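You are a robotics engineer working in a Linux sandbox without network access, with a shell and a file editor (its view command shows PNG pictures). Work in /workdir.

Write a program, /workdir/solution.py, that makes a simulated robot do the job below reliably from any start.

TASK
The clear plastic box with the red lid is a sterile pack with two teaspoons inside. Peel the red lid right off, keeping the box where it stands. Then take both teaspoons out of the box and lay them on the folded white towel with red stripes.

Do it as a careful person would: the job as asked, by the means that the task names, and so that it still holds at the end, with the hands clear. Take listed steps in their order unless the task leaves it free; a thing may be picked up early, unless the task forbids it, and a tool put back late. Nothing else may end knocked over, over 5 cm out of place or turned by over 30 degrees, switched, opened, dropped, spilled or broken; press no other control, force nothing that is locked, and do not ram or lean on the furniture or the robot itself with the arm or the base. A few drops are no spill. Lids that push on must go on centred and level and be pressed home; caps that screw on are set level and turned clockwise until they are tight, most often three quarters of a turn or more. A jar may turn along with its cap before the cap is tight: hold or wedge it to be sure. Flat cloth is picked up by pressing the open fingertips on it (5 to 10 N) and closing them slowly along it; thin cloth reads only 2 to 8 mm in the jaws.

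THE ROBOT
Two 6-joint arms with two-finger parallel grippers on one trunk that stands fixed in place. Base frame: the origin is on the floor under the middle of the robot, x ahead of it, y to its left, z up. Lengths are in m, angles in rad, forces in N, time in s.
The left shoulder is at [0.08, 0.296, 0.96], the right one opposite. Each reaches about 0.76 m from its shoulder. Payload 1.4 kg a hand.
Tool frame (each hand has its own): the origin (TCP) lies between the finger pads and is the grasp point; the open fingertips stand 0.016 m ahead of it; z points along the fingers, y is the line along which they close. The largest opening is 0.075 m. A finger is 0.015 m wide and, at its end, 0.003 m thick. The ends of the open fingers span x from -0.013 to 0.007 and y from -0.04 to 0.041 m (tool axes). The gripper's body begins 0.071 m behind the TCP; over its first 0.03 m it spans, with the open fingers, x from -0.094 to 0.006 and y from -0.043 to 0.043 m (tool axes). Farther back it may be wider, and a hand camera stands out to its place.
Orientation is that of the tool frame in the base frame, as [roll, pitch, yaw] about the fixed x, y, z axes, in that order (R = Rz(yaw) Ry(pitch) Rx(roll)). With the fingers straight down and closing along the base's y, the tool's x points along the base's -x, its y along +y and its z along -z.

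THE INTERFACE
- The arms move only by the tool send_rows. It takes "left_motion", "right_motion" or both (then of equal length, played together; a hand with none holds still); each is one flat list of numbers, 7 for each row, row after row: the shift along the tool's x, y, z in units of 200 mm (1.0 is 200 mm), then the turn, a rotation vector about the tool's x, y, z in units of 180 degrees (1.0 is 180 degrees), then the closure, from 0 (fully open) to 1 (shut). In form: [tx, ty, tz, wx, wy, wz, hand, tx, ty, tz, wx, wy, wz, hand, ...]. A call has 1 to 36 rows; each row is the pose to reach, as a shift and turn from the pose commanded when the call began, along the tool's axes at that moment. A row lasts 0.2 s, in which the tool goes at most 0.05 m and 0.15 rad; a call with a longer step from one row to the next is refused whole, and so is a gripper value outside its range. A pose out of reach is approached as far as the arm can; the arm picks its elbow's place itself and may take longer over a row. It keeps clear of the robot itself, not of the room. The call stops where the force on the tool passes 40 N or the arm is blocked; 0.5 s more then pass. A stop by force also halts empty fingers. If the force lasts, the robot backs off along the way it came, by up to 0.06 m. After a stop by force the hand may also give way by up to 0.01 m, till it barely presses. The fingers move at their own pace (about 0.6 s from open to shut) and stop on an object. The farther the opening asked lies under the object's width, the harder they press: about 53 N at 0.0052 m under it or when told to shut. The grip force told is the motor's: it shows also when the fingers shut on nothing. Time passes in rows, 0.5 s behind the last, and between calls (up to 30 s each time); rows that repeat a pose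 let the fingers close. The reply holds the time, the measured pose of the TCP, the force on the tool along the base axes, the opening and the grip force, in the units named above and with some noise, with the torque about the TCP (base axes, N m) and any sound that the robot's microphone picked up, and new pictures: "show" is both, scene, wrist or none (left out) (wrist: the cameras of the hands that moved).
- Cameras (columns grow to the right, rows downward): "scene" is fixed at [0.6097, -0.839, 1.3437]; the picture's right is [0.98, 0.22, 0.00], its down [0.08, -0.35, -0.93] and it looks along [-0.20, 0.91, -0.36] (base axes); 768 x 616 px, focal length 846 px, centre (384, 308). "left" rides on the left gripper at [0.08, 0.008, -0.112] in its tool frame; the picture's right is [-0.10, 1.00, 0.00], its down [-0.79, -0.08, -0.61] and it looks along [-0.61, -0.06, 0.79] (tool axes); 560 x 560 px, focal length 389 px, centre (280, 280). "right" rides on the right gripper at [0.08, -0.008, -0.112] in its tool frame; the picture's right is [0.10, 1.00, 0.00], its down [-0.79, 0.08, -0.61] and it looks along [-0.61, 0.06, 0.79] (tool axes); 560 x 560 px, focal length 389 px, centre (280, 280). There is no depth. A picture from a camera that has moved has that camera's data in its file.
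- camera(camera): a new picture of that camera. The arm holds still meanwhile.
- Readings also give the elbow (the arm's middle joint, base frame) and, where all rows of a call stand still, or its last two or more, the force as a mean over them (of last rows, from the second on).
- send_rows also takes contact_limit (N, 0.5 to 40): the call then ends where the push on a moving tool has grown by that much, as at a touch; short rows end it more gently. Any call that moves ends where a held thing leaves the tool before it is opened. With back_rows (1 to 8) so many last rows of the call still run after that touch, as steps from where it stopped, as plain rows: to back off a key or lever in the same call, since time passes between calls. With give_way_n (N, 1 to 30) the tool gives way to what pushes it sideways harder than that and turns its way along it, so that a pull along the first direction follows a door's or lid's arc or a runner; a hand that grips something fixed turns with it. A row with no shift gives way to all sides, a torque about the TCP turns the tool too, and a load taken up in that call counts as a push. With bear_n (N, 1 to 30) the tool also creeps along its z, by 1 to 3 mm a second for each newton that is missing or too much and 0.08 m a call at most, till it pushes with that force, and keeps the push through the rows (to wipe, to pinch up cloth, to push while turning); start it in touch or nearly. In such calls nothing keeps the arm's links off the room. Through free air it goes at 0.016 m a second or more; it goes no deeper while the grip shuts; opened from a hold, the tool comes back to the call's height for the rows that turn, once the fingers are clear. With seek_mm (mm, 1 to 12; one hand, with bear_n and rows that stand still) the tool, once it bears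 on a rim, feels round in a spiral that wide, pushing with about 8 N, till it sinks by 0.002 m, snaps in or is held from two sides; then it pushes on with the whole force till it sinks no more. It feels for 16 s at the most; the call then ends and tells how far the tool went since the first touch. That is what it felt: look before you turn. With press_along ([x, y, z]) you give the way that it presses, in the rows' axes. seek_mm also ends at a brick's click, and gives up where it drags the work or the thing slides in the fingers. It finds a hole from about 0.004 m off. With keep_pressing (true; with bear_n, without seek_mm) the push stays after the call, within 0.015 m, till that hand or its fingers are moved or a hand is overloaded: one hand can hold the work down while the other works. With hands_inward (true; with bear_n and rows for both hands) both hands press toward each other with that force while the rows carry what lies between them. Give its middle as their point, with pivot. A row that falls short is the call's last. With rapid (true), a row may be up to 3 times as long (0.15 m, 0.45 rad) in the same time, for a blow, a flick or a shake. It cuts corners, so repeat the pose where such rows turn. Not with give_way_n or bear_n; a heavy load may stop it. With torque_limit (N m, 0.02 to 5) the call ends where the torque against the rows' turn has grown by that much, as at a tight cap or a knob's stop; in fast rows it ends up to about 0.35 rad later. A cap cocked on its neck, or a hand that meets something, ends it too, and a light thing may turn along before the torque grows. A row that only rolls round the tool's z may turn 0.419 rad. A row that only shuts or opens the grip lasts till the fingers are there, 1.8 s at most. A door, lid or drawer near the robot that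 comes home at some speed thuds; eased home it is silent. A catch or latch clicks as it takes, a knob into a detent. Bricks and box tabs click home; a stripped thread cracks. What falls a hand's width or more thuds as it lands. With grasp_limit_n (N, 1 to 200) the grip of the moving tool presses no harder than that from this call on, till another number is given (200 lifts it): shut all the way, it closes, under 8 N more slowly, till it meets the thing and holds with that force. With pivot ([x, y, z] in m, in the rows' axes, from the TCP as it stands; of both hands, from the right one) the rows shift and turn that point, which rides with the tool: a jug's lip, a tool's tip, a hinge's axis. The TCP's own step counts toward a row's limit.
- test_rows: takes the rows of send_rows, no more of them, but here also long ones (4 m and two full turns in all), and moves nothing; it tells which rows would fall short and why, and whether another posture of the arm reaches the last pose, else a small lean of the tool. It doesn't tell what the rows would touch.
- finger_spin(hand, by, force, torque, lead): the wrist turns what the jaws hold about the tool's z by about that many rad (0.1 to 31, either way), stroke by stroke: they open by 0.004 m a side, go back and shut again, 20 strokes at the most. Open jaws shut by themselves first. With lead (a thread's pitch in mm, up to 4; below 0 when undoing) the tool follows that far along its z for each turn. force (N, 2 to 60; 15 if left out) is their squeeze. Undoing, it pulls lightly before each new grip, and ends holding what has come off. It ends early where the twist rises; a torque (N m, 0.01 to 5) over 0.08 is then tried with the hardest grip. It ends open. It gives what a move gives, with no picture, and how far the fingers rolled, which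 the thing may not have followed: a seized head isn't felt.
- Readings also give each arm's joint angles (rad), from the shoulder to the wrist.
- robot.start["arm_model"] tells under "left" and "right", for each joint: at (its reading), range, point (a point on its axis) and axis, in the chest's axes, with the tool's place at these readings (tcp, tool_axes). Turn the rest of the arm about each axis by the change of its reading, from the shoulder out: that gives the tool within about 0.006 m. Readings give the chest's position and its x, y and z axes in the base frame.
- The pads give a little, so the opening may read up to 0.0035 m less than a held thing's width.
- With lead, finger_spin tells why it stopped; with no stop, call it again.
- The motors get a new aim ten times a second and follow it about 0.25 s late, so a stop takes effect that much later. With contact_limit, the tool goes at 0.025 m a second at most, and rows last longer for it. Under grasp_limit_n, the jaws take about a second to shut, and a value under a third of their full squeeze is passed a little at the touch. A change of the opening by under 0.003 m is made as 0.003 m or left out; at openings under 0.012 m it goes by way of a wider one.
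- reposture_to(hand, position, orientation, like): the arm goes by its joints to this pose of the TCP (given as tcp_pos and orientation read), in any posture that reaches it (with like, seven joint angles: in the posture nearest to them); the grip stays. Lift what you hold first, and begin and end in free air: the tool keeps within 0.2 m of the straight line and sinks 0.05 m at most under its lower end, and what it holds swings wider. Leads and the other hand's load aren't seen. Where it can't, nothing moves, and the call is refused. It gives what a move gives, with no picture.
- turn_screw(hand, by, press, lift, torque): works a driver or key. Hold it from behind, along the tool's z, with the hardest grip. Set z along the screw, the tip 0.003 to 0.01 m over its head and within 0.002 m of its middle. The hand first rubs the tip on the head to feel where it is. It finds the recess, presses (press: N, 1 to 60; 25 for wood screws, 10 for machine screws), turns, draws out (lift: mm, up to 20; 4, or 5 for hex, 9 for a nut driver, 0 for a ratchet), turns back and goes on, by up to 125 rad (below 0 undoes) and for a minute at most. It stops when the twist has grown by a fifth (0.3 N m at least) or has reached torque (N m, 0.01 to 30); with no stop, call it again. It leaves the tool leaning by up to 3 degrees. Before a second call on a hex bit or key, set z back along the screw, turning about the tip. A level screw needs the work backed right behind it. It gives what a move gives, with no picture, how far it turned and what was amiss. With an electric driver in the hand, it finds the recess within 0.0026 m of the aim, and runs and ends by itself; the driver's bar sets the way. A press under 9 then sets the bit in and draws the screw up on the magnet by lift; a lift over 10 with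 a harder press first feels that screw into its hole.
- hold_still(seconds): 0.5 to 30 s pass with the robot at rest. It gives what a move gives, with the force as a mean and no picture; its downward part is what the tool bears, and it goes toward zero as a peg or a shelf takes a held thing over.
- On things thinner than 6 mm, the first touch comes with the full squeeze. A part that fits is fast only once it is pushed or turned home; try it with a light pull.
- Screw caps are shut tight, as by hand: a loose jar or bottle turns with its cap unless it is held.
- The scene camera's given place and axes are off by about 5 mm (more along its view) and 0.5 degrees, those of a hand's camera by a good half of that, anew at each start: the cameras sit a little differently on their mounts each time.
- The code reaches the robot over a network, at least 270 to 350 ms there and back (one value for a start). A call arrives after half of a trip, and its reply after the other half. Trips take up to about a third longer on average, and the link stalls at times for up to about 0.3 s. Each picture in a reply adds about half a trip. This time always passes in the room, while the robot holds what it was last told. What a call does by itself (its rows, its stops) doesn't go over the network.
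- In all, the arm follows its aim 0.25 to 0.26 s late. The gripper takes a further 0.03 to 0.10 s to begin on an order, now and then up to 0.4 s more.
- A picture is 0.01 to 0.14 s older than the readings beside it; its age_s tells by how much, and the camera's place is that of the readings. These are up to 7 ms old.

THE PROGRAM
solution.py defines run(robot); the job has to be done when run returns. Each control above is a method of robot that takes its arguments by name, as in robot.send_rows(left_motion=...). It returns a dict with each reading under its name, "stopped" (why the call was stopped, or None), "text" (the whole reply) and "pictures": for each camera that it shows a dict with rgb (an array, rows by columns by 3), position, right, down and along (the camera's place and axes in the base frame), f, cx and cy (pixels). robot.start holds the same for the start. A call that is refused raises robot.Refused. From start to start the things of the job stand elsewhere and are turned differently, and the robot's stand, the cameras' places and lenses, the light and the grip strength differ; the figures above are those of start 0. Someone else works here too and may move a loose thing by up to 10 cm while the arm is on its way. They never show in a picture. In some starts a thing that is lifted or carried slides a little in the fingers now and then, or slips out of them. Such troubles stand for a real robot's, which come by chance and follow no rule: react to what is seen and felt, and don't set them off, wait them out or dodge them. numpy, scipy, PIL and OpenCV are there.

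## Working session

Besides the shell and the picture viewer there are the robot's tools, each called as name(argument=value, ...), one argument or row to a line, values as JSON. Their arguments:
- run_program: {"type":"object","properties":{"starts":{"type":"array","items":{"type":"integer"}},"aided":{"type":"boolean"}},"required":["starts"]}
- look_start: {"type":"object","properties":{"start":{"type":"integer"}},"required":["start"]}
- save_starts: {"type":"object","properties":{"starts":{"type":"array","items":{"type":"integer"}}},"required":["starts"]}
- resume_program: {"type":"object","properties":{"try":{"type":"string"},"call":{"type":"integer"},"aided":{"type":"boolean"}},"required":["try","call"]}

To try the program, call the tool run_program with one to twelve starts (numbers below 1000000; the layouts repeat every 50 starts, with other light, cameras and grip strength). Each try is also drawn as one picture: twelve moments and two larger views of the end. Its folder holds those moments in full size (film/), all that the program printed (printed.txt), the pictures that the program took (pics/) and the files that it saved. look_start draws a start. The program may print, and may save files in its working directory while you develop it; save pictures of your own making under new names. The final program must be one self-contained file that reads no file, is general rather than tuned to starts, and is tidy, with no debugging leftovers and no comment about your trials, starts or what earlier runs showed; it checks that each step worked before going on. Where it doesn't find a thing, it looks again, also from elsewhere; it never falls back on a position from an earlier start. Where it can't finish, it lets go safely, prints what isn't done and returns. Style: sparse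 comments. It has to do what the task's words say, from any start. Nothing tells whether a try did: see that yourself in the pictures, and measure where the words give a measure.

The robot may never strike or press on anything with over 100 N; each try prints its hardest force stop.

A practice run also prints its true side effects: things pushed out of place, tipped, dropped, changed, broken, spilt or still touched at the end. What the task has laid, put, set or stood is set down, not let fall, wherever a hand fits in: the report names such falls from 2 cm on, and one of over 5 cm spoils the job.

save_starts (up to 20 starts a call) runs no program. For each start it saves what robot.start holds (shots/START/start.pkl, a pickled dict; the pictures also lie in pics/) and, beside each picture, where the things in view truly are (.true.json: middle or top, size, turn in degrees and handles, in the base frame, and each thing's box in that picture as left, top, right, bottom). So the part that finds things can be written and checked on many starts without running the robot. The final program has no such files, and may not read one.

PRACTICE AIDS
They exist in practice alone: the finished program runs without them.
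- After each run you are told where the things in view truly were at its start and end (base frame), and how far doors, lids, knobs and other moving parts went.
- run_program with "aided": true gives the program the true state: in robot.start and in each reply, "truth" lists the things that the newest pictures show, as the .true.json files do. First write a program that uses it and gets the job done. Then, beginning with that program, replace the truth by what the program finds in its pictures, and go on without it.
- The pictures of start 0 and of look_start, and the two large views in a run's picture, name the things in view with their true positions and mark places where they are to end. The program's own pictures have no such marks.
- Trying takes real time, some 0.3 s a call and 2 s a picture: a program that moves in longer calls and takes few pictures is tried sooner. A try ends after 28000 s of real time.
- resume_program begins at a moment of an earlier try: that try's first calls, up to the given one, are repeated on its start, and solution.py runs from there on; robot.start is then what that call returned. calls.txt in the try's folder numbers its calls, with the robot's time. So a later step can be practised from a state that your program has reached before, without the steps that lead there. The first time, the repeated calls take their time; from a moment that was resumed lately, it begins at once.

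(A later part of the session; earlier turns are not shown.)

run_program(
  starts=[112,109,115],
  aided=true,
)

```text
start 112: the program ran to its end; ended at 532 s after 320 calls; force stops 3, the hardest at 40 N; side effects: none; picture: runs/053_start112/film.png
truly, at the start (base frame, m): food box middle [0.55, 0.13, 0.93], turned 0.0 degrees; teaspoon middle [0.55, 0.142, 0.912], turned 1.0 degrees; folded tea towel middle [0.518, -0.156, 0.908], turned 175.0 degrees; teaspoon middle [0.55, 0.118, 0.911], turned 1.0 degrees; lid middle [0.55, 0.13, 0.959], turned 0.0 degrees; cutlery drawer middle [0.623, 0.406, 0.726], slid to 0.0 (shut 0.0, open 0.42); crockery cupboard door middle [0.427, -0.182, 0.475], turned to 0.0 degrees (shut 0.0, open 100.0)
truly, at the end (base frame, m): food box middle [0.545, 0.13, 0.93], turned -20.0 degrees; teaspoon middle [0.55, 0.141, 0.911], turned -20.0 degrees; folded tea towel middle [0.518, -0.157, 0.908], turned 175.0 degrees; teaspoon middle [0.541, 0.119, 0.911], turned -20.0 degrees; lid middle [0.545, 0.13, 0.961], turned -20.0 degrees
truly, parts that move: cutlery drawer slides from 0 (shut) to 420 (open) mm: 0 at the start, 0 to 0 on the way, 0 at the end; crockery cupboard door turns from 0 (shut) to 100 (open) degrees: 0 at the start, 0 to 0 on the way, 0 at the end
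Traceback (most recent call last):
  File "solution.py", line 1334, in run
    _run(robot)
    ~~~~^^^^^^^
  File "solution.py", line 1352, in _run
    job.survey(); job.remove_lid(); log('BITE', job.bite)
                  ~~~~~~~~~~~~~~^^
  File "solution.py", line 984, in remove_lid
    raise Trouble('the lid does not come off')
<run_path>.Trouble: the lid does not come off

start 109: the program ran to its end; ended at 163 s after 99 calls; force stops 0; side effects: none; picture: runs/053_start109/film.png
truly, at the start (base frame, m): food box middle [0.5, 0.18, 0.93], turned 0.0 degrees; teaspoon middle [0.5, 0.192, 0.912], turned 1.0 degrees; folded tea towel middle [0.462, -0.094, 0.908], turned 136.0 degrees; teaspoon middle [0.5, 0.168, 0.911], turned 1.0 degrees; lid middle [0.5, 0.18, 0.959], turned 0.0 degrees; cutlery drawer middle [0.573, 0.456, 0.726], slid to 0.0 (shut 0.0, open 0.42); mug middle [0.67, 0.365, 0.947], turned -150.0 degrees; mug middle [0.68, 0.24, 0.947], turned 160.0 degrees
truly, at the end (base frame, m): food box middle [0.503, 0.179, 0.93], turned -3.0 degrees; teaspoon middle [0.504, 0.191, 0.911], turned -2.0 degrees; folded tea towel middle [0.462, -0.094, 0.908], turned 136.0 degrees; teaspoon middle [0.502, 0.166, 0.911], turned -2.0 degrees; lid middle [0.543, -0.322, 0.918], turned -99.0 degrees; mug middle [0.68, 0.24, 0.947], turned 160.0 degrees; mug middle [0.67, 0.365, 0.947], turned -150.0 degrees; dish cloth middle [0.785, 0.015, 0.906], its own corners [[0.692, -0.128, 0.903], [0.698, -0.128, 0.909], [0.73, 0.172, 0.909], [0.727, 0.171, 0.903]], 52% lying open
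truly, parts that move: cutlery drawer slides from 0 (shut) to 420 (open) mm: 0 at the start, 0 to 0 on the way, 0 at the end

start 115: the program ran to its end; ended at 575 s after 344 calls; force stops 0; side effects: none; picture: runs/053_start115/film.png
truly, at the start (base frame, m): food box middle [0.55, 0.13, 0.93], turned 0.0 degrees; teaspoon middle [0.55, 0.142, 0.912], turned 1.0 degrees; folded tea towel middle [0.526, -0.029, 0.908], turned 98.0 degrees; teaspoon middle [0.55, 0.118, 0.911], turned 1.0 degrees; lid middle [0.55, 0.13, 0.959], turned 0.0 degrees; cutlery drawer middle [0.623, 0.406, 0.726], slid to 0.0 (shut 0.0, open 0.42); turner middle [0.67, 0.233, 0.718], turned 0.0 degrees; cutlery tray middle [0.64, 0.49, 0.733], turned -90.0 degrees; mug middle [0.72, 0.315, 0.947], turned -150.0 degrees; crockery cupboard door middle [0.427, -0.182, 0.475], turned to 0.0 degrees (shut 0.0, open 100.0)
truly, at the end (base frame, m): food box middle [0.54, 0.119, 0.93], turned -23.0 degrees; teaspoon middle [0.545, 0.13, 0.911], turned -23.0 degrees; folded tea towel middle [0.523, -0.03, 0.908], turned 98.0 degrees; teaspoon middle [0.535, 0.107, 0.911], turned -22.0 degrees; lid middle [0.54, 0.119, 0.961], turned -23.0 degrees; mug middle [0.72, 0.315, 0.947], turned -150.0 degrees
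truly, parts that move: cutlery drawer slides from 0 (shut) to 420 (open) mm: 0 at the start, 0 to 0 on the way, 0 at the end; crockery cupboard door turns from 0 (shut) to 100 (open) degrees: 0 at the start, 0 to 0 on the way, 0 at the end
Traceback (most recent call last):
  File "solution.py", line 1334, in run
    _run(robot)
    ~~~~^^^^^^^
  File "solution.py", line 1352, in _run
    job.survey(); job.remove_lid(); log('BITE', job.bite)
                  ~~~~~~~~~~~~~~^^
  File "solution.py", line 984, in remove_lid
    raise Trouble('the lid does not come off')
<run_path>.Trouble: the lid does not come off
```

```bash
cd /workdir; for d in runs/05[23]_start*; do echo "== $d $(grep 'VARIANT\|BITE' $d/log.txt | tr '\n' ' ') $(grep 'step\|heard\|pinch_lid/jaws\|hold_box/jaws.*g=[1-9]' $d/log.txt | sed 's/.*\/jaws.* w=//; s/ g=.*//; s/step//; s/reach_box True//; s/find_box None/|/; s/_lid//; s/_box//; s/ True/+/; s/ False/-/' | tr -s ' \n' ' ')"; grep -o "box \[[^]]*\] y-\?[0-9]*" $d/log.txt | sed -n '1p;$p' | tr '\n' ' '; echo; done
```

```text
== runs/052_start111 VARIANT 0.0056 BITE 0.0056   16.1 pinch+ 68.2 hold+ heard: pop pop+ free+ lid_is_off+ [600. 32.] -15 
box [0.5, 0.18, 0.93] y0 box [0.499, 0.181, 0.93] y0 
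== runs/053_start109 VARIANT 0.001 BITE 0.003   0.0 pinch- | 16.4 pinch+ 70.2 hold+ heard: pop pop+ free+ lid_is_off+ [ 540. -324.] 82 
box [0.5, 0.18, 0.93] y0 box [0.503, 0.179, 0.93] y-3 
== runs/053_start112 VARIANT 0.01     job.survey(); job.remove_lid(); log('BITE', job.bite)   18.2 pinch+ 70.0 hold+ heard: pop pop+ free- | 17.8 pinch+ 68.6 hold+ pop- | 16.9 pinch+ 65.9 65.9 66.6 67.5 68.0 hold- | 16.9 pinch+ 63.2 63.7 65.2 66.8 67.7 hold- | 16.9 pinch+ 63.5 61.7 61.9 63.0 64.1 hold- | 16.7 pinch+ 61.6 hold- | reach- | reach- | 
box [0.55, 0.13, 0.93] y0 box [0.545, 0.13, 0.93] y-20 
== runs/053_start115 VARIANT 0.01     job.survey(); job.remove_lid(); log('BITE', job.bite)   17.0 pinch+ 66.8 70.4 hold+ heard: pop pop+ free- | 16.6 pinch+ 68.4 hold+ pop- | 16.4 pinch+ 66.0 66.0 66.2 67.0 67.2 hold- | 16.4 pinch+ 64.8 64.8 65.6 66.0 66.8 hold- | 16.2 pinch+ 63.6 63.8 64.4 66.8 66.8 hold- | 16.4 pinch+ 62.0 59.2 59.4 hold- | 16.6 pinch+ 61.2 64.2 hold- | reach- | 
box [0.55, 0.13, 0.93] y0 box [0.54, 0.119, 0.93] y-23 
```

```bash
cd /workdir; ls; wc -l src/*.py; cat src/e_job.py
```

```text
dev
lg.sh
mk.sh
mont.py
old
pics
pp.sh
runs
shots
solution.py
src
start0
summ.py
   83 src/a_geo.py
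  228 src/b_vis.py
  122 src/c_spoon.py
  258 src/d_arm.py
  293 src/e_job.py
  206 src/f_spoons.py
   15 src/g_run.py
 1205 total


# The job

HAND = np.array([(x, side * y, z) for side in (1, -1) for x, y, z in (
    (0.007, 0.013, 0.016), (0.005, 0.022, -0.015), (0.0, 0.036, -0.05), (0.006, 0.043, -0.075), (0.05, 0.02, -0.085),
    (0.1, 0.022, -0.1), (0.1, 0.022, -0.13))])


class Job(Rig):
    def __init__(self, robot):
        super().__init__(robot)
        self.towel = self.lid = self.lid_in_hand = self.dip = self.lost_at = None
        self.laid, self.bite = [], 0.0056
        self.ground = TopView(WORKPLACE, (0.3, 0.7), COUNTER, 0.005)
        self.bare = np.zeros(self.ground.xy.shape[:2], bool)

    # Looking

    def first_reachable(self, arm, poses):
        for T in poses:
            if arm.reaches(T):
                return T
        raise Trouble(f'the {arm.name} arm cannot reach')

    def park(self, arm):
        T = pose((0.33, arm.side * 0.38, 1.07), facing(-arm.side * 30, 60))
        for _ in range(4):
            if np.linalg.norm(twist(arm.at(), T)[:3]) < 0.05:
                return
            self.move(arm, raised(arm.at(), 1.04), T)
        raise Trouble(f'the {arm.name} arm is blocked')

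    def look_from(self, arm, base, point, yaw, dip, roll=0.0):
        poses = (base @ pose(point, facing(yaw, dip - less, roll)) for less in range(0, 30, 4))
        self.move(arm, self.first_reachable(arm, poses))
        return self.picture(arm.name)

    def look_at(self, arm, xy, turn=0):
        """A picture with this point of the counter above the fingertips, from as steep as the arm can."""
        ray = arm.mount[:3, :3] @ unit([0, -0.4, 1])
        views = (pose([*xy, COUNTER], facing(arm.bearing(xy) + turn, dip)) @ pose(-0.3 * ray - arm.mount[:3, 3])
                 for dip in range(72, 36, -4))
        view = next((T for T in views if arm.reaches(T)), None)
        if view is None:
            return None
        self.park(self.arms[arm is self.left])
        self.move(arm, raised(arm.at(), 1.0), view)
        return self.picture(arm.name)

    def views(self, points, skip=0):
        """Pictures of the points, one after the other: with the nearer hand first, then from other sides."""
        angles = [(0, 0), (0, 20), (1, 0), (0, -20), (1, 20)]
        for (other, turn), xy in product(angles[skip:] + angles[:skip], points):
            arm = self.arms[other ^ int(xy[1] < 0)]
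            pic = self.look_at(arm, xy, turn)
            if pic:
                yield arm.name, pic, xy

    def see_towel(self, name, pic):
        """Spoons that lie on the towel move with it."""
        score, towel = spot_towel(pic, self.camera(name, pic))
        if score < 0.3:
            return False
        if self.laid:
            turn = wrapped(2 * (yaw_of(towel) - yaw_of(self.towel))) / 2
            shift = place(*towel[:2, 3], turn) @ np.linalg.inv(place(*self.towel[:2, 3]))
            self.laid = [np.r_[(shift @ place(*spot))[:2, 3], spot[2] + turn] for spot in self.laid]
        self.towel = towel
        return True

    def find_box(self):
        if any(self.see_lid('scene', self.picture('scene')) for _ in range(2)):
            return
        points = [self.box()[:2, 3] + [0, side] for side in (0, 0.2, -0.2)]
        if not any(self.see_lid(name, pic) or self.see_lid(name, pic) for name, pic, _ in self.views(points)):
            raise Trouble('the box with the red lid is not to be seen')

    def survey(self):
        """Finds the fingertips, the box, the towel and the bare counter on the right."""
        left, right = self.arms
        seen = self.see_lid('scene', self.robot.start['pictures']['scene'])
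        y = self.box()[1, 3]
        self.send({arm: arm.plan([backed(arm.at(), up=0.06), pose(arm.at()[:3, 3] + [0, 0, 0.13], facing(0, 74)),
                                  pose((0.35, y + side, z), facing(0, 68))])
                   for arm, side, z in ((left, 0.19, 1.04), (right, -0.3, 1.08))})
        for arm in self.arms:
            point = arm.at()[:3, 3]
            for yaw in (0, 20, -20):
                if self.see_fingertips(arm, self.look_from(arm, np.eye(4), point, yaw, 68)):
                    break
        if not seen:
            self.find_box()
        self.see_lid('right', self.look_from(right, self.box(), (-0.12, -0.12, 0.16), 42, 48))
        for side in (-0.45, -0.25):
            pic = self.look_from(right, pose(self.box()[:3, 3]), (-0.13, side, 0.19), 0, 66)
            self.bare |= bare_counter(self.ground, pic, self.camera('right', pic))
        if not self.see_towel('right', pic):
            points = [self.box()[:2, 3] + [0, side] for side in (-0.3, -0.15, -0.5, 0.25)]
            if not any(self.see_towel(name, pic) for name, pic, _ in self.views(points)):
                raise Trouble('the striped towel is not to be seen')

    # The lid

    def hold_pose(self, dip, depth, up=0.0):
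        """The box is wider than the jaws, so they take its near end aslant: by one long wall and the far bevel."""
        ahead = facing(-20, 0)[:, 2]
        return self.box() @ tips_at([-0.049, 0.0055, 0.005 + up] + depth * ahead, facing(-20, dip))

    def reach_box(self):
        """Both hands come to the box, watching it; tells whether it stayed where it was."""
        left, right = self.arms
        for arm, *view in ((right, (-0.12, -0.12, 0.16), 42, 48), (right, (-0.07, -0.13, 0.12), 75, 25, 90),
                           (right, (-0.055, -0.11, 0.085), 80, 15, 90), (left, (-0.13, 0.03, 0.15), -15, 55),
                           (left, (-0.12, 0.035, 0.115), -20, 25)):
            if not self.see_lid(arm.name, self.look_from(arm, self.box(), *view)):
                return False
        dips = (dip for dip in range(4, 20) if all(left.reaches(self.hold_pose(dip, depth)) for depth in (-0.01, 0)))
        self.dip = next(dips, 20)
        return (self.move(left, self.hold_pose(self.dip + 6, -0.045, 0.04))
                and self.move(left, self.hold_pose(self.dip + 4, -0.035, 0.008), step=0.012)
                and self.see_lid('right', self.picture('right'))
                and self.move(left, self.hold_pose(self.dip, -0.01, 0.001), step=0.006)
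                and self.move(left, self.hold_pose(self.dip, -0.002), step=0.003))

    def pinch_pose(self):
        """One finger on top of the lid, the other under its skirt."""
        point = carry(self.seat(), [-0.045, self.bite - LID[1], 0.058])
        return tips_at(point, self.box()[:3, :3] @ facing(80, 15, 90))

    def pinch_lid(self):
        right = self.right
        right.opening = 0.045
        if not (self.see_lid('right', self.picture('right'))
                and self.move(right, backed(self.pinch_pose(), 0.03, 0.002))
                and self.see_lid('right', self.picture('right'))
                and self.move(right, self.pinch_pose(), step=0.006)):
            return False
        self.settle(right, self.pinch_pose(), 0.002)
        self.jaws(right, 0.0, grasp_limit_n=200)
        lid = pose(carry(self.seat(), [0, 0, LID_LOW]), self.box()[:3, :3])
        self.lid_in_hand = np.linalg.inv(right.at()) @ lid
        return 0.012 < right.width < 0.021

    def hold_box(self):
        """Close gently: a hard grip alone would squeeze the box out of the jaws. The deeper it is, the wider."""
        left, right = self.arms
        for attempt in range(5):
            self.jaws(left, 0.062, grasp_limit_n=6)
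            if left.width > 0.068:
                return True
            deeper = min((0.07 - left.width) / 0.8, 0.006)
            self.jaws(left, OPEN)
            if attempt == 0:
                self.move(left, self.hold_pose(self.dip, deeper - 0.002), step=0.003)
            else:  # the counter's edge may be stopping the left hand
                shift = -deeper * self.box()[:3, 0]
                self.move(right, pose(shift) @ right.at(), step=0.003)
                self.belief.mean[:2] += shift[:2]
        return False

    def pop_lid(self):
        """The right hand draws the box into the left one's jaws, which then can grip harder, and pulls the lid up."""
        left, right = self.arms
        axes, point = self.box()[:3, :3], carry(self.box(), [-0.06, -0.028, 0.008])
        hold, pinch, rest = left.q, right.q, {arm: arm.aim for arm in self.arms}

        def load(draw, pull):
            force = axes @ [-draw, 0, pull]
            aims = {right: right.loaded(pinch, force, point), left: left.loaded(hold, -force, point)}
            if np.abs(aims[left] - hold).max() > 0.18:
                del aims[left]
            return self.send({arm: list(np.linspace(arm.aim, aim, 3)[1:]) for arm, aim in aims.items()})

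        if load(3, 0) and load(7, 0):
            self.jaws(left, left.width - 0.007, grasp_limit_n=20)
            for pull in range(2, 12):
                risen = right.at()[2, 3] - right.at(pinch)[2, 3]
                if self.popped or risen > 0.018 or left.width < left.opening + 0.002 or not load(7, pull):
                    break
        self.send({arm: list(np.linspace(arm.aim, aim, 4)[1:]) for arm, aim in rest.items()})
        self.open_hand(left)
        return self.popped

    def free_lid(self):
        """The lower fingertip lies under the box's rim; with the lid's far side up first, the box rolls off it."""
        left, right = self.arms
        T, axes = right.at(), self.box()[:3, :3]

        def way(tilt, out, up):
            R = spin(axes[:, 0] * np.radians(tilt)) @ T[:3, :3]
            return tips_at(carry(T, [0, 0, TIP]) + axes @ [0, -out, up], R)

        self.move(right, way(6, 0, 0), way(12, 0, 0), step=0.003)
        self.move(right, way(19.5, 0.0075, 0.03), step=0.002)
        self.move(right, way(10, 0.008, 0.04), step=0.006)
        self.move(left, backed(left.at(), 0.003), step=0.002)
        self.jaws(left, 0.052, grasp_limit_n=4)
        box_stands = left.width > 0.055
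        self.open_hand(left)
        if not box_stands:
            self.move(right, way(6, 0, 0.01), T, step=0.004)
            self.popped = False
        return box_stands and right.width > 0.008

    def lid_spot(self):
        """The nearest patch of bare counter on which the right hand can lay the lid."""
        right, xy = self.right, self.ground.xy
        free = self.bare.copy()
        for T, shape, margin in ((self.towel, TOWEL, 0.012), (self.box(), LID, 0.05)):
            free &= outside(T, shape, xy) > margin
        room = cv2.distanceTransform(free.astype(np.uint8), cv2.DIST_L2, 5) * self.ground.cell
        n = int(0.135 / self.ground.cell)
        X, Y = np.meshgrid(*[np.arange(-n, n + 1) * self.ground.cell] * 2)
        options = []
        for yaw in np.radians(np.arange(-110, 1, 10)):
            x, y = np.cos(yaw) * X + np.sin(yaw) * Y, np.cos(yaw) * Y - np.sin(yaw) * X
            shape = (rounded(x, y, *LID) < 0) | (rounded(x + 0.028, y + 0.075, 0.04, 0.035, 0.01) < 0)
            gap = cv2.erode(room, shape.astype(np.uint8), borderValue=0)[::2, ::2]
            for p, g in zip(xy[::2, ::2][gap > 0.005], gap[gap > 0.005]):
                options.append((np.linalg.norm(p - self.box()[:2, 3]) - 10 * min(g, 0.03), *p, yaw))
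        for _, x, y, yaw in sorted(options)[:1500:3]:
            spot = place(x, y, yaw)
            if all(right.joints_for(T, right.q) is not None for T in self.lid_way(spot)):
                return spot
        raise Trouble('there is no free place for the lid')

    def lid_way(self, spot):
        """Poses of the hand: over the spot, with the lid's far edge down, with the fingers down, and drawn out."""
        level = spot @ np.linalg.inv(self.lid_in_hand)
        tips, ahead = carry(level, [0, 0, TIP]), unit(level[:3, 2] * [1, 1, 0])
        R = spin(np.cross([0, 0, 1], ahead) * np.radians(14)) @ level[:3, :3]
        return [backed(level, up=0.055)] + [tips_at(tips + [0, 0, up] - back * ahead, R)
                                            for up, back in ((0.022, 0), (0.005, 0), (0.009, 0.016), (0.07, 0.035))]

    def lay_lid(self):
        """Returns where the lid has left the hand."""
        right = self.right
        over, edge, down, out, clear = self.lid_way(self.lid_spot())
        aside = pose(self.box()[:3, 1] * -0.085) @ right.at()
        self.move(right, aside, over, step=0.025)
        if right.width < 0.008:
            return (right.at() @ self.lid_in_hand)[:2, 3]
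        self.move(right, edge, step=0.008)
        self.jaws(right, 0.0, grasp_limit_n=5)
        self.move(right, down, step=0.004)
        self.jaws(right, 0.026, grasp_limit_n=200)
        self.move(right, out, step=0.006)
        self.move(right, clear)
        return (over @ self.lid_in_hand)[:2, 3]

    def withdraw(self, arm):
        self.open_hand(arm)
        self.move(arm, backed(arm.at(), 0.035, 0.008), step=0.008)
        self.park(arm)

    def lid_is_off(self, xy):
        """Looks for the lid near where it left the hand, and whether the box is uncovered."""
        lids = (spot_lid(pic, self.camera(name, pic), COUNTER + LID_HEIGHT) for name, pic, _ in self.views([xy]))
        lid, box = next((T for T in lids if T is not None), place(*xy)), self.box()
        top = TopView(box[:2, 3], (0.1, 0.1), COUNTER + BOX_TOP, 0.004)
        mouth = outside(box, BOX, top.xy) < -0.008
        reds = (top.lay(pic, self.camera(name, pic), red_mask(pic)) for name, pic, _ in self.views([box[:2, 3]]))
        if next((red[mouth].mean() for red in reds), 1.0) > 0.3:
            return False
        self.lid = lid
        return True

    def peel_lid(self, unheard):
        """One try; a shallow pinch slides off the lid and a deep one takes the box's rim too, so the bite adapts."""
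        right = self.right
        held = self.reach_box() and self.pinch_lid() and self.hold_box()
        if held and (self.pop_lid() or unheard) and right.width > 0.012 and self.free_lid():
            return True
        if right.width < 0.012:
            self.bite += 0.002
        elif held:
            self.bite -= 0.0015
        return False

    def remove_lid(self):
        for attempt in range(8):
            lifted = self.peel_lid(unheard=attempt > 1)
            xy = self.lay_lid() if lifted else self.box()[:2, 3]
            for arm in self.arms[::-1]:
                self.withdraw(arm)
            if lifted or self.popped:
                if self.lid_is_off(xy):
                    return
                self.belief.loosen(Belief.SEAT, [0.01] * 3 + [0.1] * 3)
            self.belief.loosen(Belief.BOX, [0.005, 0.005, 0.05])
            self.find_box()
        raise Trouble('the lid does not come off')
```

```bash
cd /workdir; cat src/d_arm.py src/g_run.py; cat dev/t_bite.py; cat dev/dbg.py; cat mk.sh lg.sh
```

```text
# The arms

PLAY = np.array([0.004, 0.009, 0.009, 0.007, 0.007, 0.006])
LEAST_BEND = 0.75  # a straighter elbow reads its friction as a great force
STIFFNESS = np.array([80.0, 80.0, 80.0, 10.0, 10.0, 10.0])


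class Belief:
    """A Kalman estimate of the box's place, the lid's seat on it, and the errors of the scene camera and the arms."""
    BOX, SCENE, SEAT = slice(0, 3), slice(3, 9), slice(39, 45)
    ARMS = {'left': slice(9, 24), 'right': slice(24, 39)}

    def __init__(self):
        arm = [0.007] * 3 + [0.05] * 3 + [0.012] * 3 + [0.004] * 3 + [0.006] * 3
        self.mean = np.r_[WORKPLACE, np.zeros(43)]
        self.cov = np.diag(np.square([0.3, 0.3, 0.5] + [0.006] * 3 + [0.008] * 3 + arm * 2 + [0.0] * 6))

    def loosen(self, part, spreads):
        self.cov[part, part] += np.diag(np.square(spreads))

    def update(self, misfit, noise, gate):
        """Take in a measurement, given as a function that should be zero, unless it is too unlikely."""
        x = self.mean
        for _ in range(3):
            r = misfit(x)
            H = np.column_stack([(misfit(x + d) - r) * 1e6 for d in np.eye(len(x)) * 1e-6])
            weight = np.linalg.inv(H @ self.cov @ H.T + noise)
            surprise, gain = r + H @ (self.mean - x), self.cov @ H.T @ weight
            x = self.mean - gain @ surprise
        if surprise @ weight @ surprise > gate:
            return False
        self.mean, self.cov = x, self.cov - gain @ H @ self.cov
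        return True


class Arm:
    """Kinematics in joint readings; the poses that go in and out are true ones."""

    def __init__(self, name, start, belief):
        model, chest = start['arm_model'][name], np.array(start['chest position'])
        self.name, self.belief, self.side = name, belief, 1 if name == 'left' else -1
        self.used = [i for i, axis in enumerate(model['axis']) if any(axis)]
        self.axes = np.array([unit(model['axis'][i]) for i in self.used])
        self.points = np.array(model['point'])[self.used] + chest
        self.zero = np.array(model['at'])[self.used]
        self.low, self.high = (np.array(model['range'])[self.used] + [0.02, -0.02]).T
        self.low[2] = max(self.low[2], LEAST_BEND)
        self.tool = pose(model['tcp'] + chest, Rotation.from_matrix(np.array(model['tool_axes']).T).as_matrix())
        self.mount = pose([0.08, self.side * 0.0079, -0.1113],
                          frame([-0.6091, -self.side * 0.0598, 0.7908], [-self.side * 0.0975, 0.9952, 0.0]))
        self.read(start)
        self.home, self.aim, self.opening = self.q, self.q, OPEN

    def chain(self, q):
        T, axes, points = np.eye(4), [], []
        for axis, point, angle in zip(self.axes, self.points, q - self.zero):
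            axes.append(T[:3, :3] @ axis)
            points.append(carry(T, point))
            R = spin(axis * angle)
            T = T @ pose(point - R @ point, R)
        T = T @ self.tool
        return T, np.hstack([np.cross(axes, T[:3, 3] - np.array(points)), axes]).T

    def solve(self, T, q, low=-np.inf, high=np.inf, turn=0.2):
        weight = np.array([1, 1, 1, turn, turn, turn])
        for _ in range(30):
            now, J = self.chain(q)
            e, J = twist(now, T) * weight, J * weight[:, None]
            for _ in range(2):
                step = np.linalg.solve(J.T @ J + 2e-5 * np.eye(6), J.T @ e)
                J = J * ~((q <= low) & (step < 0) | (q >= high) & (step > 0))
            q, before = np.clip(q + np.clip(step, -0.3, 0.3), low, high), q
            if np.abs(q - before).max() < 1e-4:
                break
        return q, np.linalg.norm(e)

    def read(self, reply):
        value = {key[len(self.name) + 1:]: v for key, v in reply.items() if key.startswith(self.name)}
        T = pose(value['tcp_pos'], Rotation.from_euler('xyz', value['orientation']).as_matrix())
        self.q = self.solve(T, np.array(value['joint angles'])[self.used])[0]
        self.width, self.grip, self.force = value['width'], value['grasp_force'], np.array(value['wrist_force'])

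    def errors(self, x=None):
        return np.split((self.belief.mean if x is None else x)[Belief.ARMS[self.name]], [6, 9])

    def at(self, q=None, x=None):
        offset, shift, _ = self.errors(x)
        return pose(shift) @ self.chain((self.q if q is None else q) + offset)[0]

    def camera_mount(self, x=None):
        return self.mount @ motion(self.errors(x)[2])

    def joints_for(self, T, near, leaning=False):
        """Joint readings for a true pose, or None where it is out of reach; leaning gives up the exact turn."""
        offset, shift, _ = self.errors()
        for turn, within in ((0.2, 0.003), (0.03, 0.015))[:1 + leaning]:
            q, miss = self.solve(pose(-shift) @ T, near + offset, self.low + offset, self.high + offset, turn)
            if miss < within:
                return q - offset
        return None

    def reaches(self, T):
        return any(self.joints_for(T, near) is not None for near in (self.q, self.home))

    def bearing(self, xy):
        """The direction of a point from the shoulder, in degrees."""
        return np.degrees(np.arctan2(*(xy - self.points[0, :2])[::-1]))

    def plan(self, goals, step=0.035):
        """Joint aims along straight lines through the goals; each joint is led by its dead band."""
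        q, before, aims = self.q, self.at(), []
        lead = np.clip(self.aim - q, -PLAY, PLAY)
        for T in goals:
            d = twist(before, T)
            n = int(max(np.linalg.norm(d[:3]) / step, np.linalg.norm(d[3:]) / 0.11)) + 1
            for part in np.arange(1, n + 1) / n:
                between = pose(before[:3, 3] + d[:3] * part, spin(d[3:] * part) @ before[:3, :3])
                ahead = self.joints_for(between, q, leaning=True)
                if ahead is None:
                    raise Trouble(f'a pose is out of reach of the {self.name} arm')
                lead, q = np.clip(lead + 8 * (ahead - q), -PLAY, PLAY), ahead
                aims.append(q + lead)
            before = T
        return aims + aims[-1:]

    def loaded(self, q, force, point):
        """The aim with which the soft joints, standing at q, exert a force through a point."""
        J = self.chain(q + self.errors()[0])[1]
        return q + J.T @ np.r_[force, np.cross(point - self.at(q)[:3, 3], force)] / STIFFNESS

    def divided(self, aims):
        steps, before = [], self.aim
        for aim in aims:
            d = twist(self.chain(before)[0], self.chain(aim)[0])
            n = int(max(np.linalg.norm(d[:3]) / 0.045, np.linalg.norm(d[3:]) / 0.135)) + 1
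            steps += list(np.linspace(before, aim, n + 1)[1:])
            before = aim
        return steps

    def rows(self, aims):
        base, rows = np.linalg.inv(self.chain(self.aim)[0]), []
        for aim in aims:
            d = twist(np.eye(4), base @ self.chain(aim)[0])
            rows += [*d[:3] / 0.2, *d[3:] / np.pi, np.clip(1 - self.opening / OPEN, 0, 1)]
        return [float(v) for v in rows]


class Rig:
    """Moves the arms and keeps the belief up to date."""

    def __init__(self, robot):
        self.robot, self.reply, self.belief, self.popped = robot, robot.start, Belief(), False
        self.left, self.right = self.arms = [Arm(name, robot.start, self.belief) for name in ('left', 'right')]

    def take(self, reply):
        self.reply = reply
        self.popped |= 'pop' in str(reply.get('heard'))
        for arm in self.arms:
            arm.read(reply)

    def send(self, plans, **options):
        """Play the arms' joint aims together; tells whether they ran to the end."""
        plans = {arm: arm.divided(aims) for arm, aims in plans.items()}
        count = max(map(len, plans.values()))
        for first in range(0, count, 36):
            parts = {arm: (aims + aims[-1:] * count)[first:min(first + 36, count)] for arm, aims in plans.items()}
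            self.take(self.robot.send_rows(**{f'{arm.name}_motion': arm.rows(part) for arm, part in parts.items()},
                                           **options))
            if self.reply['stopped']:
                for arm in self.arms:
                    arm.aim = arm.q
                return False
            for arm, part in parts.items():
                arm.aim = part[-1]
        return True

    def move(self, arm, *goals, step=0.035):
        """A move through free air; tells whether it got there."""
        done = self.send({arm: arm.plan(goals, step)})
        if np.linalg.norm(arm.force) < 12:
            arm.aim = arm.q + np.clip(arm.aim - arm.q, -1.7 * PLAY, 1.7 * PLAY)
        return done and np.linalg.norm(twist(arm.at(), goals[-1])[:3]) < 0.015

    def settle(self, arm, T, within=0.001):
        """Work off what friction has left of the way to T."""
        for _ in range(4):
            q = arm.joints_for(T, arm.q)
            if q is None or np.linalg.norm(twist(arm.at(), T)[:3]) < within or np.linalg.norm(arm.force) > 12:
                break
            rest, lead = q - arm.q, np.clip(arm.aim - arm.q, -1.5 * PLAY, 1.5 * PLAY)
            push = np.sign(rest) * np.maximum(lead * np.sign(rest), 0.7 * PLAY)
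            self.send({arm: [q + np.where(np.abs(rest) < 0.0007, 0.5 * lead, push)] * 2})

    def jaws(self, arm, opening, **options):
        arm.opening = opening
        return self.send({arm: [arm.aim] * 2}, **options)

    def open_hand(self, arm):
        """Jaws that hold something nearly as wide as they open ignore the order till they have squeezed it."""
        for squeezed in (0.069, 0.066, 0.06):
            self.jaws(arm, OPEN)
            if arm.width > 0.072 and arm.grip < 3:
                return
            if arm.width > 0.072:
                self.jaws(arm, squeezed, grasp_limit_n=200)
        raise Trouble(f'the {arm.name} hand does not open')

    def picture(self, name):
        return self.robot.camera(camera=name)['pictures'][name]

    def camera(self, name, pic, x=None):
        x = self.belief.mean if x is None else x
        if name == 'scene':
            return pose(pic['position'], frame(pic['along'], pic['right'])) @ motion(x[Belief.SCENE])
        arm = self.left if name == 'left' else self.right
        return arm.at(x=x) @ arm.camera_mount(x)

    def box(self, x=None):
        return place(*(self.belief.mean if x is None else x)[Belief.BOX])

    def seat(self, x=None):
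        """The box's frame as the lid has it, which differs only once the lid has come loose."""
        shift = motion((self.belief.mean if x is None else x)[Belief.SEAT])
        return self.box(x) @ LID_MIDDLE @ shift @ np.linalg.inv(LID_MIDDLE)

    def see_fingertips(self, arm, pic):
        """Learn from the open fingertips how the camera sits on the hand; tells whether both were seen."""
        seen = 0
        for point, shift in fingertip_shifts(pic, arm.side):
            pixel = project(pic, arm.mount, point)[0] + shift
            seen += self.belief.update(lambda x: project(pic, arm.camera_mount(x), point)[0] - pixel, np.eye(2), 16)
        return seen == 2

    def see_lid(self, name, pic):
        """Learn from the outline of the lid on its box; tells whether it was seen about where it was expected."""
        C = self.camera(name, pic)
        share, seen, cov = fit_lid(pic, aim_at_lid(pic, np.linalg.inv(self.seat()) @ C))
        spotted = spot_lid(pic, C) if share < 0.75 else None
        if spotted is not None:
            fits = [fit_lid(pic, aim_at_lid(pic, np.linalg.inv(place(*spotted[:2, 3], yaw)) @ C))
                    for yaw in (yaw_of(spotted), 0.0)]
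            share, seen, cov = max([(share, seen, cov)] + [f for f in fits if f[0] > 0.75], key=lambda f: f[0])
        if share < 0.45:
            return False

        def misfit(x):
            D = seen @ np.linalg.inv(self.camera(name, pic, x)) @ self.seat(x)
            return twist(LID_MIDDLE, D @ LID_MIDDLE)

        noise = cov + np.diag(np.square([0.001] * 3 + [0.005] * 3))
        if self.belief.update(misfit, noise, 30):
            return True
        if share > 0.75:
            self.belief.loosen(Belief.BOX, [0.3, 0.3, 0.5])
            self.belief.update(misfit, noise, 60)
        return False


def run(robot):
    job = Job(robot)
    try:
        job.survey()
        job.remove_lid()
        job.move_spoons()
    except (Trouble, robot.Refused) as trouble:
        lid = 'the lid is not off and ' if job.lid is None else ''
        print(f'Not done: {lid}{2 - len(job.laid)} of 2 teaspoons are not on the towel ({trouble}).')
    try:
        job.finish()
    except (Trouble, robot.Refused) as trouble:
        print(f'Not done: the hands may not be clear ({trouble}).')


def _run(robot):
    job = Job(robot); job.bite = float(variant()) / 1000; log('VARIANT', job.bite)
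    job.survey(); job.remove_lid(); log('BITE', job.bite)


# ---- development only ----
import builtins, traceback, pickle, os, copy
np.set_printoptions(precision=1, suppress=True, linewidth=200)
_log = open('log.txt', 'w')
def log(*a):
    builtins.print(*a, file=_log); _log.flush()
def print(*a):
    builtins.print(*a); log('PRINT', *a)
_S = dict(n=0, told={}, states={}, rig=None)
def _truth(reply):
    k = 0
    for t in reply.get('truth') or []:
        if t['name'] in ('lid', 'food box', 'teaspoon', 'folded tea towel') and (t['centre'][2] > 0.8 or t['centre'][2] < 0.5):
            s = f"{t['name'].split()[-1]} {t['centre']} y{t['yaw']:.0f} t{t['tilt']}"
            if s not in _S['told'].get('last', ()): k += 1; yield s
def _state(g):
    return dict(mean=g.belief.mean.copy(), cov=g.belief.cov.copy(), arms=[(a.aim.copy(), a.opening) for a in g.arms],
                extra={k: copy.deepcopy(v) for k, v in g.__dict__.items() if k not in ('robot', 'reply', 'belief', 'left', 'right', 'arms', 'ground')})
def _note(self, reply):
    _S['n'] += 1; _S['rig'] = self
    new = list(_truth(reply)); _S['told']['last'] = (list(_S['told'].get('last', ())) + new)[-12:]
    for t in reply.get('truth') or []:
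        if t['name'] == 'folded tea towel': _S['towel'] = t
    sp = [t for t in reply.get('truth') or [] if t['name'] == 'teaspoon' and t['centre'][2] > 0.85]
    if len(sp) == 2: _S['spoons'] = sp
    _S['new'] = new; _S['truth'] = reply.get('truth')
_take = Rig.take
def take(self, reply):
    _note(self, reply); _take(self, reply)
Rig.take = take
def picture(self, name):
    _S['states'][_S['n']] = _state(self)
    reply = self.robot.camera(camera=name); _note(self, reply); p = reply['pictures'][name]
    _S.setdefault('pics', []).append(dict(n=_S['n'], name=name, C=self.camera(name, p), box=self.box(), truth=reply.get('truth'), at=[a.at() for a in self.arms], width=[a.width for a in self.arms],
                                          q=[a.q for a in self.arms], pic=p, why=traceback.extract_stack()[-2].name))
    if name != 'scene':
        a = self.left if name == 'left' else self.right
        d = np.linalg.norm((a.chain(a.q)[0] @ a.mount)[:3, 3] - p['position']) * 1000
        if d > 1.6: log(f'      camera crept {d:.1f}')
    if _S['new']: log('      T:', '; '.join(_S['new']))
    return p
Rig.picture = picture
_send = Rig.send
def send(self, plans, **kw):
    _S['states'][_S['n']] = _state(self)
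    ok = _send(self, plans, **kw); r = self.reply; Bi = np.linalg.inv(self.box())
    who = [f.name for f in traceback.extract_stack()[-4:-1]]
    for a in plans:
        T = Bi @ a.at()
        log(f"#{_S['n']} [{r['time']:.1f}] {who[-2]}/{who[-1]} {a.name[0].upper()} tip={(T[:3,3]+TIP*T[:3,2])*1000} dip={-np.degrees(np.arcsin(T[2,2])):.0f} lead={twist(a.at(), a.at(a.aim))[:3]*1000} F={a.force} w={a.width*1000:.1f} g={r[a.name+'_grasp_force']:.0f} {(r['stopped'] or '')[:90]}")
    for l in r['text'].split('\n'):
        if l.startswith('heard'): log('     ', l)
    if _S['new']: log('      T:', '; '.join(_S['new']))
    return ok
Rig.send = send
_fl = fit_lid
def fit_lid(*a):
    r = _fl(*a); _S['share'] = max(_S.get('share', 0), r[0]); return r
_up = Belief.update
def update(self, misfit, noise, gate):
    x = self.mean; r = misfit(x); H = np.column_stack([(misfit(x + d) - r) * 1e6 for d in np.eye(len(x)) * 1e-6])
    _S['chi'] = r @ np.linalg.inv(H @ self.cov @ H.T + noise) @ r
    return _up(self, misfit, noise, gate)
Belief.update = update
_st = spot_towel
def spot_towel(*a):
    r = _st(*a); _S['score'] = r[0]; return r
_ft = SpoonFinder.fit
def fit(self, *a):
    r = _ft(self, *a); _S.setdefault('fits', []).append(r); return r
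SpoonFinder.fit = fit
_see = Rig.see_lid
def see_lid(self, name, pic):
    _S['share'] = 0; ok = _see(self, name, pic); a = self.left if name == 'left' else self.right
    log(f"   see_lid {name} {ok} share={_S['share']:.2f} chi={_S.get('chi', 0):.1f} box={self.belief.mean[:2]*1000} {np.degrees(self.belief.mean[2]):.1f} {self.belief.mean[39:] * ([1000] * 3 + [57] * 3) if self.belief.mean[39:].any() else ''} off={np.degrees(a.errors()[0])} sh={a.errors()[1]*1000} m={a.errors()[2][:3]*1000}")
    return ok
Rig.see_lid = see_lid
_tips = Rig.see_fingertips
def see_fingertips(self, arm, pic):
    ok = _tips(self, arm, pic); log('   tips', arm.name, ok, arm.errors()[2][:3] * 1000); return ok
Rig.see_fingertips = see_fingertips
def _rel(job, spot):
    out = []
    for t in _S['truth'] or []:
        if t['name'] == 'teaspoon' and t['centre'][2] > 0.85:
            D = np.linalg.inv(place(*t['centre'][:2], np.radians(t['yaw']))) @ place(*spot)
            out.append((np.linalg.norm(D[:2, 3]) + abs(yaw_of(D)) * 0.05, f"d={D[0,3]*1000:.0f},{D[1,3]*1000:.0f},{np.degrees(yaw_of(D)):.0f}"))
    return min(out)[1] if out and min(out)[0] < 0.04 else 'F'
_sp = SpoonFinder.search
def search(self, xy, half, most=12):
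    r = _sp(self, xy, half, most); job = _S['rig']
    if most != 12:
        _S['pics'][-1].update(towel=job.towel, lid=job.lid); return r
    _S['pics'][-1].update(xy=xy, half=half, towel=job.towel, lid=job.lid)
    log('   spoons', _S['pics'][-1]['name'], '|'.join(f' {s:.2f} {p[:2]*1000} {np.degrees(wrapped(p[2])):.0f} {_rel(job, p)} ' for s, p in r[:3])); return r
SpoonFinder.search = search
_tk = Job.take_spoon
def take_spoon(self, spot, lift):
    r = _tk(self, spot, lift); b = max(_S['fits'][-3:], key=lambda f: f[0]); self.refit = b[0], b[1] - spot; log('   take', r and (r[0].name, *r[1:]), f'refit {self.refit[0]:.2f}', self.refit[1] * [1000, 1000, 57], _rel(self, spot + self.refit[1])); return r
Job.take_spoon = take_spoon
def _logged(name):
    f = getattr(Job, name)
    def g(self, *a, **k):
        r = f(self, *a, **k); log('   step', name, (r[0] * [1000, 1000, 57.3], round(r[1] * 1000)) if name == 'propped_spoon' and r else r, *([self.lid[:2, 3] * 1000, round(np.degrees(yaw_of(self.lid)))] if name == 'lid_is_off' and self.lid is not None else [])); return r
    setattr(Job, name, g)
for _n in ('reach_box', 'pinch_lid', 'hold_box', 'pop_lid', 'free_lid', 'lid_is_off', 'lay_spoon', 'find_box', 'propped_spoon'): _logged(_n)
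_tw = Job.see_towel
def see_towel(self, name, pic):
    r = _tw(self, name, pic); log('   see_towel', name, r, f"{_S['score']:.2f}", self.towel[:2, 3] * 1000 if r else '', f'{np.degrees(yaw_of(self.towel)):.0f}' if r else ''); return r
Job.see_towel = see_towel
def variant():
    import fcntl
    with open('/workdir/dev/variant.txt', 'r+') as f:
        fcntl.flock(f, fcntl.LOCK_EX); v = f.read().split(); f.seek(0); f.truncate(); f.write(' '.join(v[1:] or v)); f.flush()
    return v[0]
def restore(cls, robot, folder, call):
    st = pickle.load(open(f'/workdir/runs/{folder}/state.pkl', 'rb'))
    now = robot.start; robot.start = {**st['start'], **now}
    g = cls(robot); s = st['states'][call]
    g.belief.mean, g.belief.cov = s['mean'], s['cov']; g.__dict__.update(s['extra'])
    for a, (aim, opening) in zip(g.arms, s['arms']): a.aim, a.opening = aim, opening
    _S['n'] = call
    return g
_run = run
def run(robot):
    try:
        _run(robot)
    except Exception:
        log(traceback.format_exc()); builtins.print(traceback.format_exc()[-400:])
    if _S['rig']:
        job = _S['rig']; tr = getattr(job, 'end_truth', None) or _S.get('seen', {})
        t = _S.get('towel')
        if t:
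            T = place(*t['centre'][:2], np.radians(t['yaw'])); out = []
            for sp in _S.get('spoons', []):
                spot = np.r_[sp['centre'][:2], np.radians(sp['yaw'])]
                out.append(f"{np.round(outside(T, TOWEL, spoon_line(spot, [-0.07, 0, 0.07])) * 1000)} z{sp['centre'][2]}")
            log('END', *out)
        _S['states'][_S['n']] = _state(_S['rig'])
        pickle.dump(dict(states=_S['states'], pics=_S.get('pics'), start={k: v for k, v in robot.start.items() if k != 'pictures'}), open('state.pkl', 'wb'))
#!/bin/bash
# mk.sh [extra files...] : src + extras -> solution.py
cd /workdir; cat src/[a-y]_*.py "$@" > solution.py; python3 -c "import ast;ast.parse(open('solution.py').read())"
#!/bin/bash
sed '/T:/{s/teaspoon[^;]*\(; \|$\)//g}; s/ off=.*//; s/ \[[0-9.]*\] / /' $1/log.txt | grep -v 'T: *$' | tr -s ' ' | tail -${2:-30} | cut -c1-${3:-150}
```

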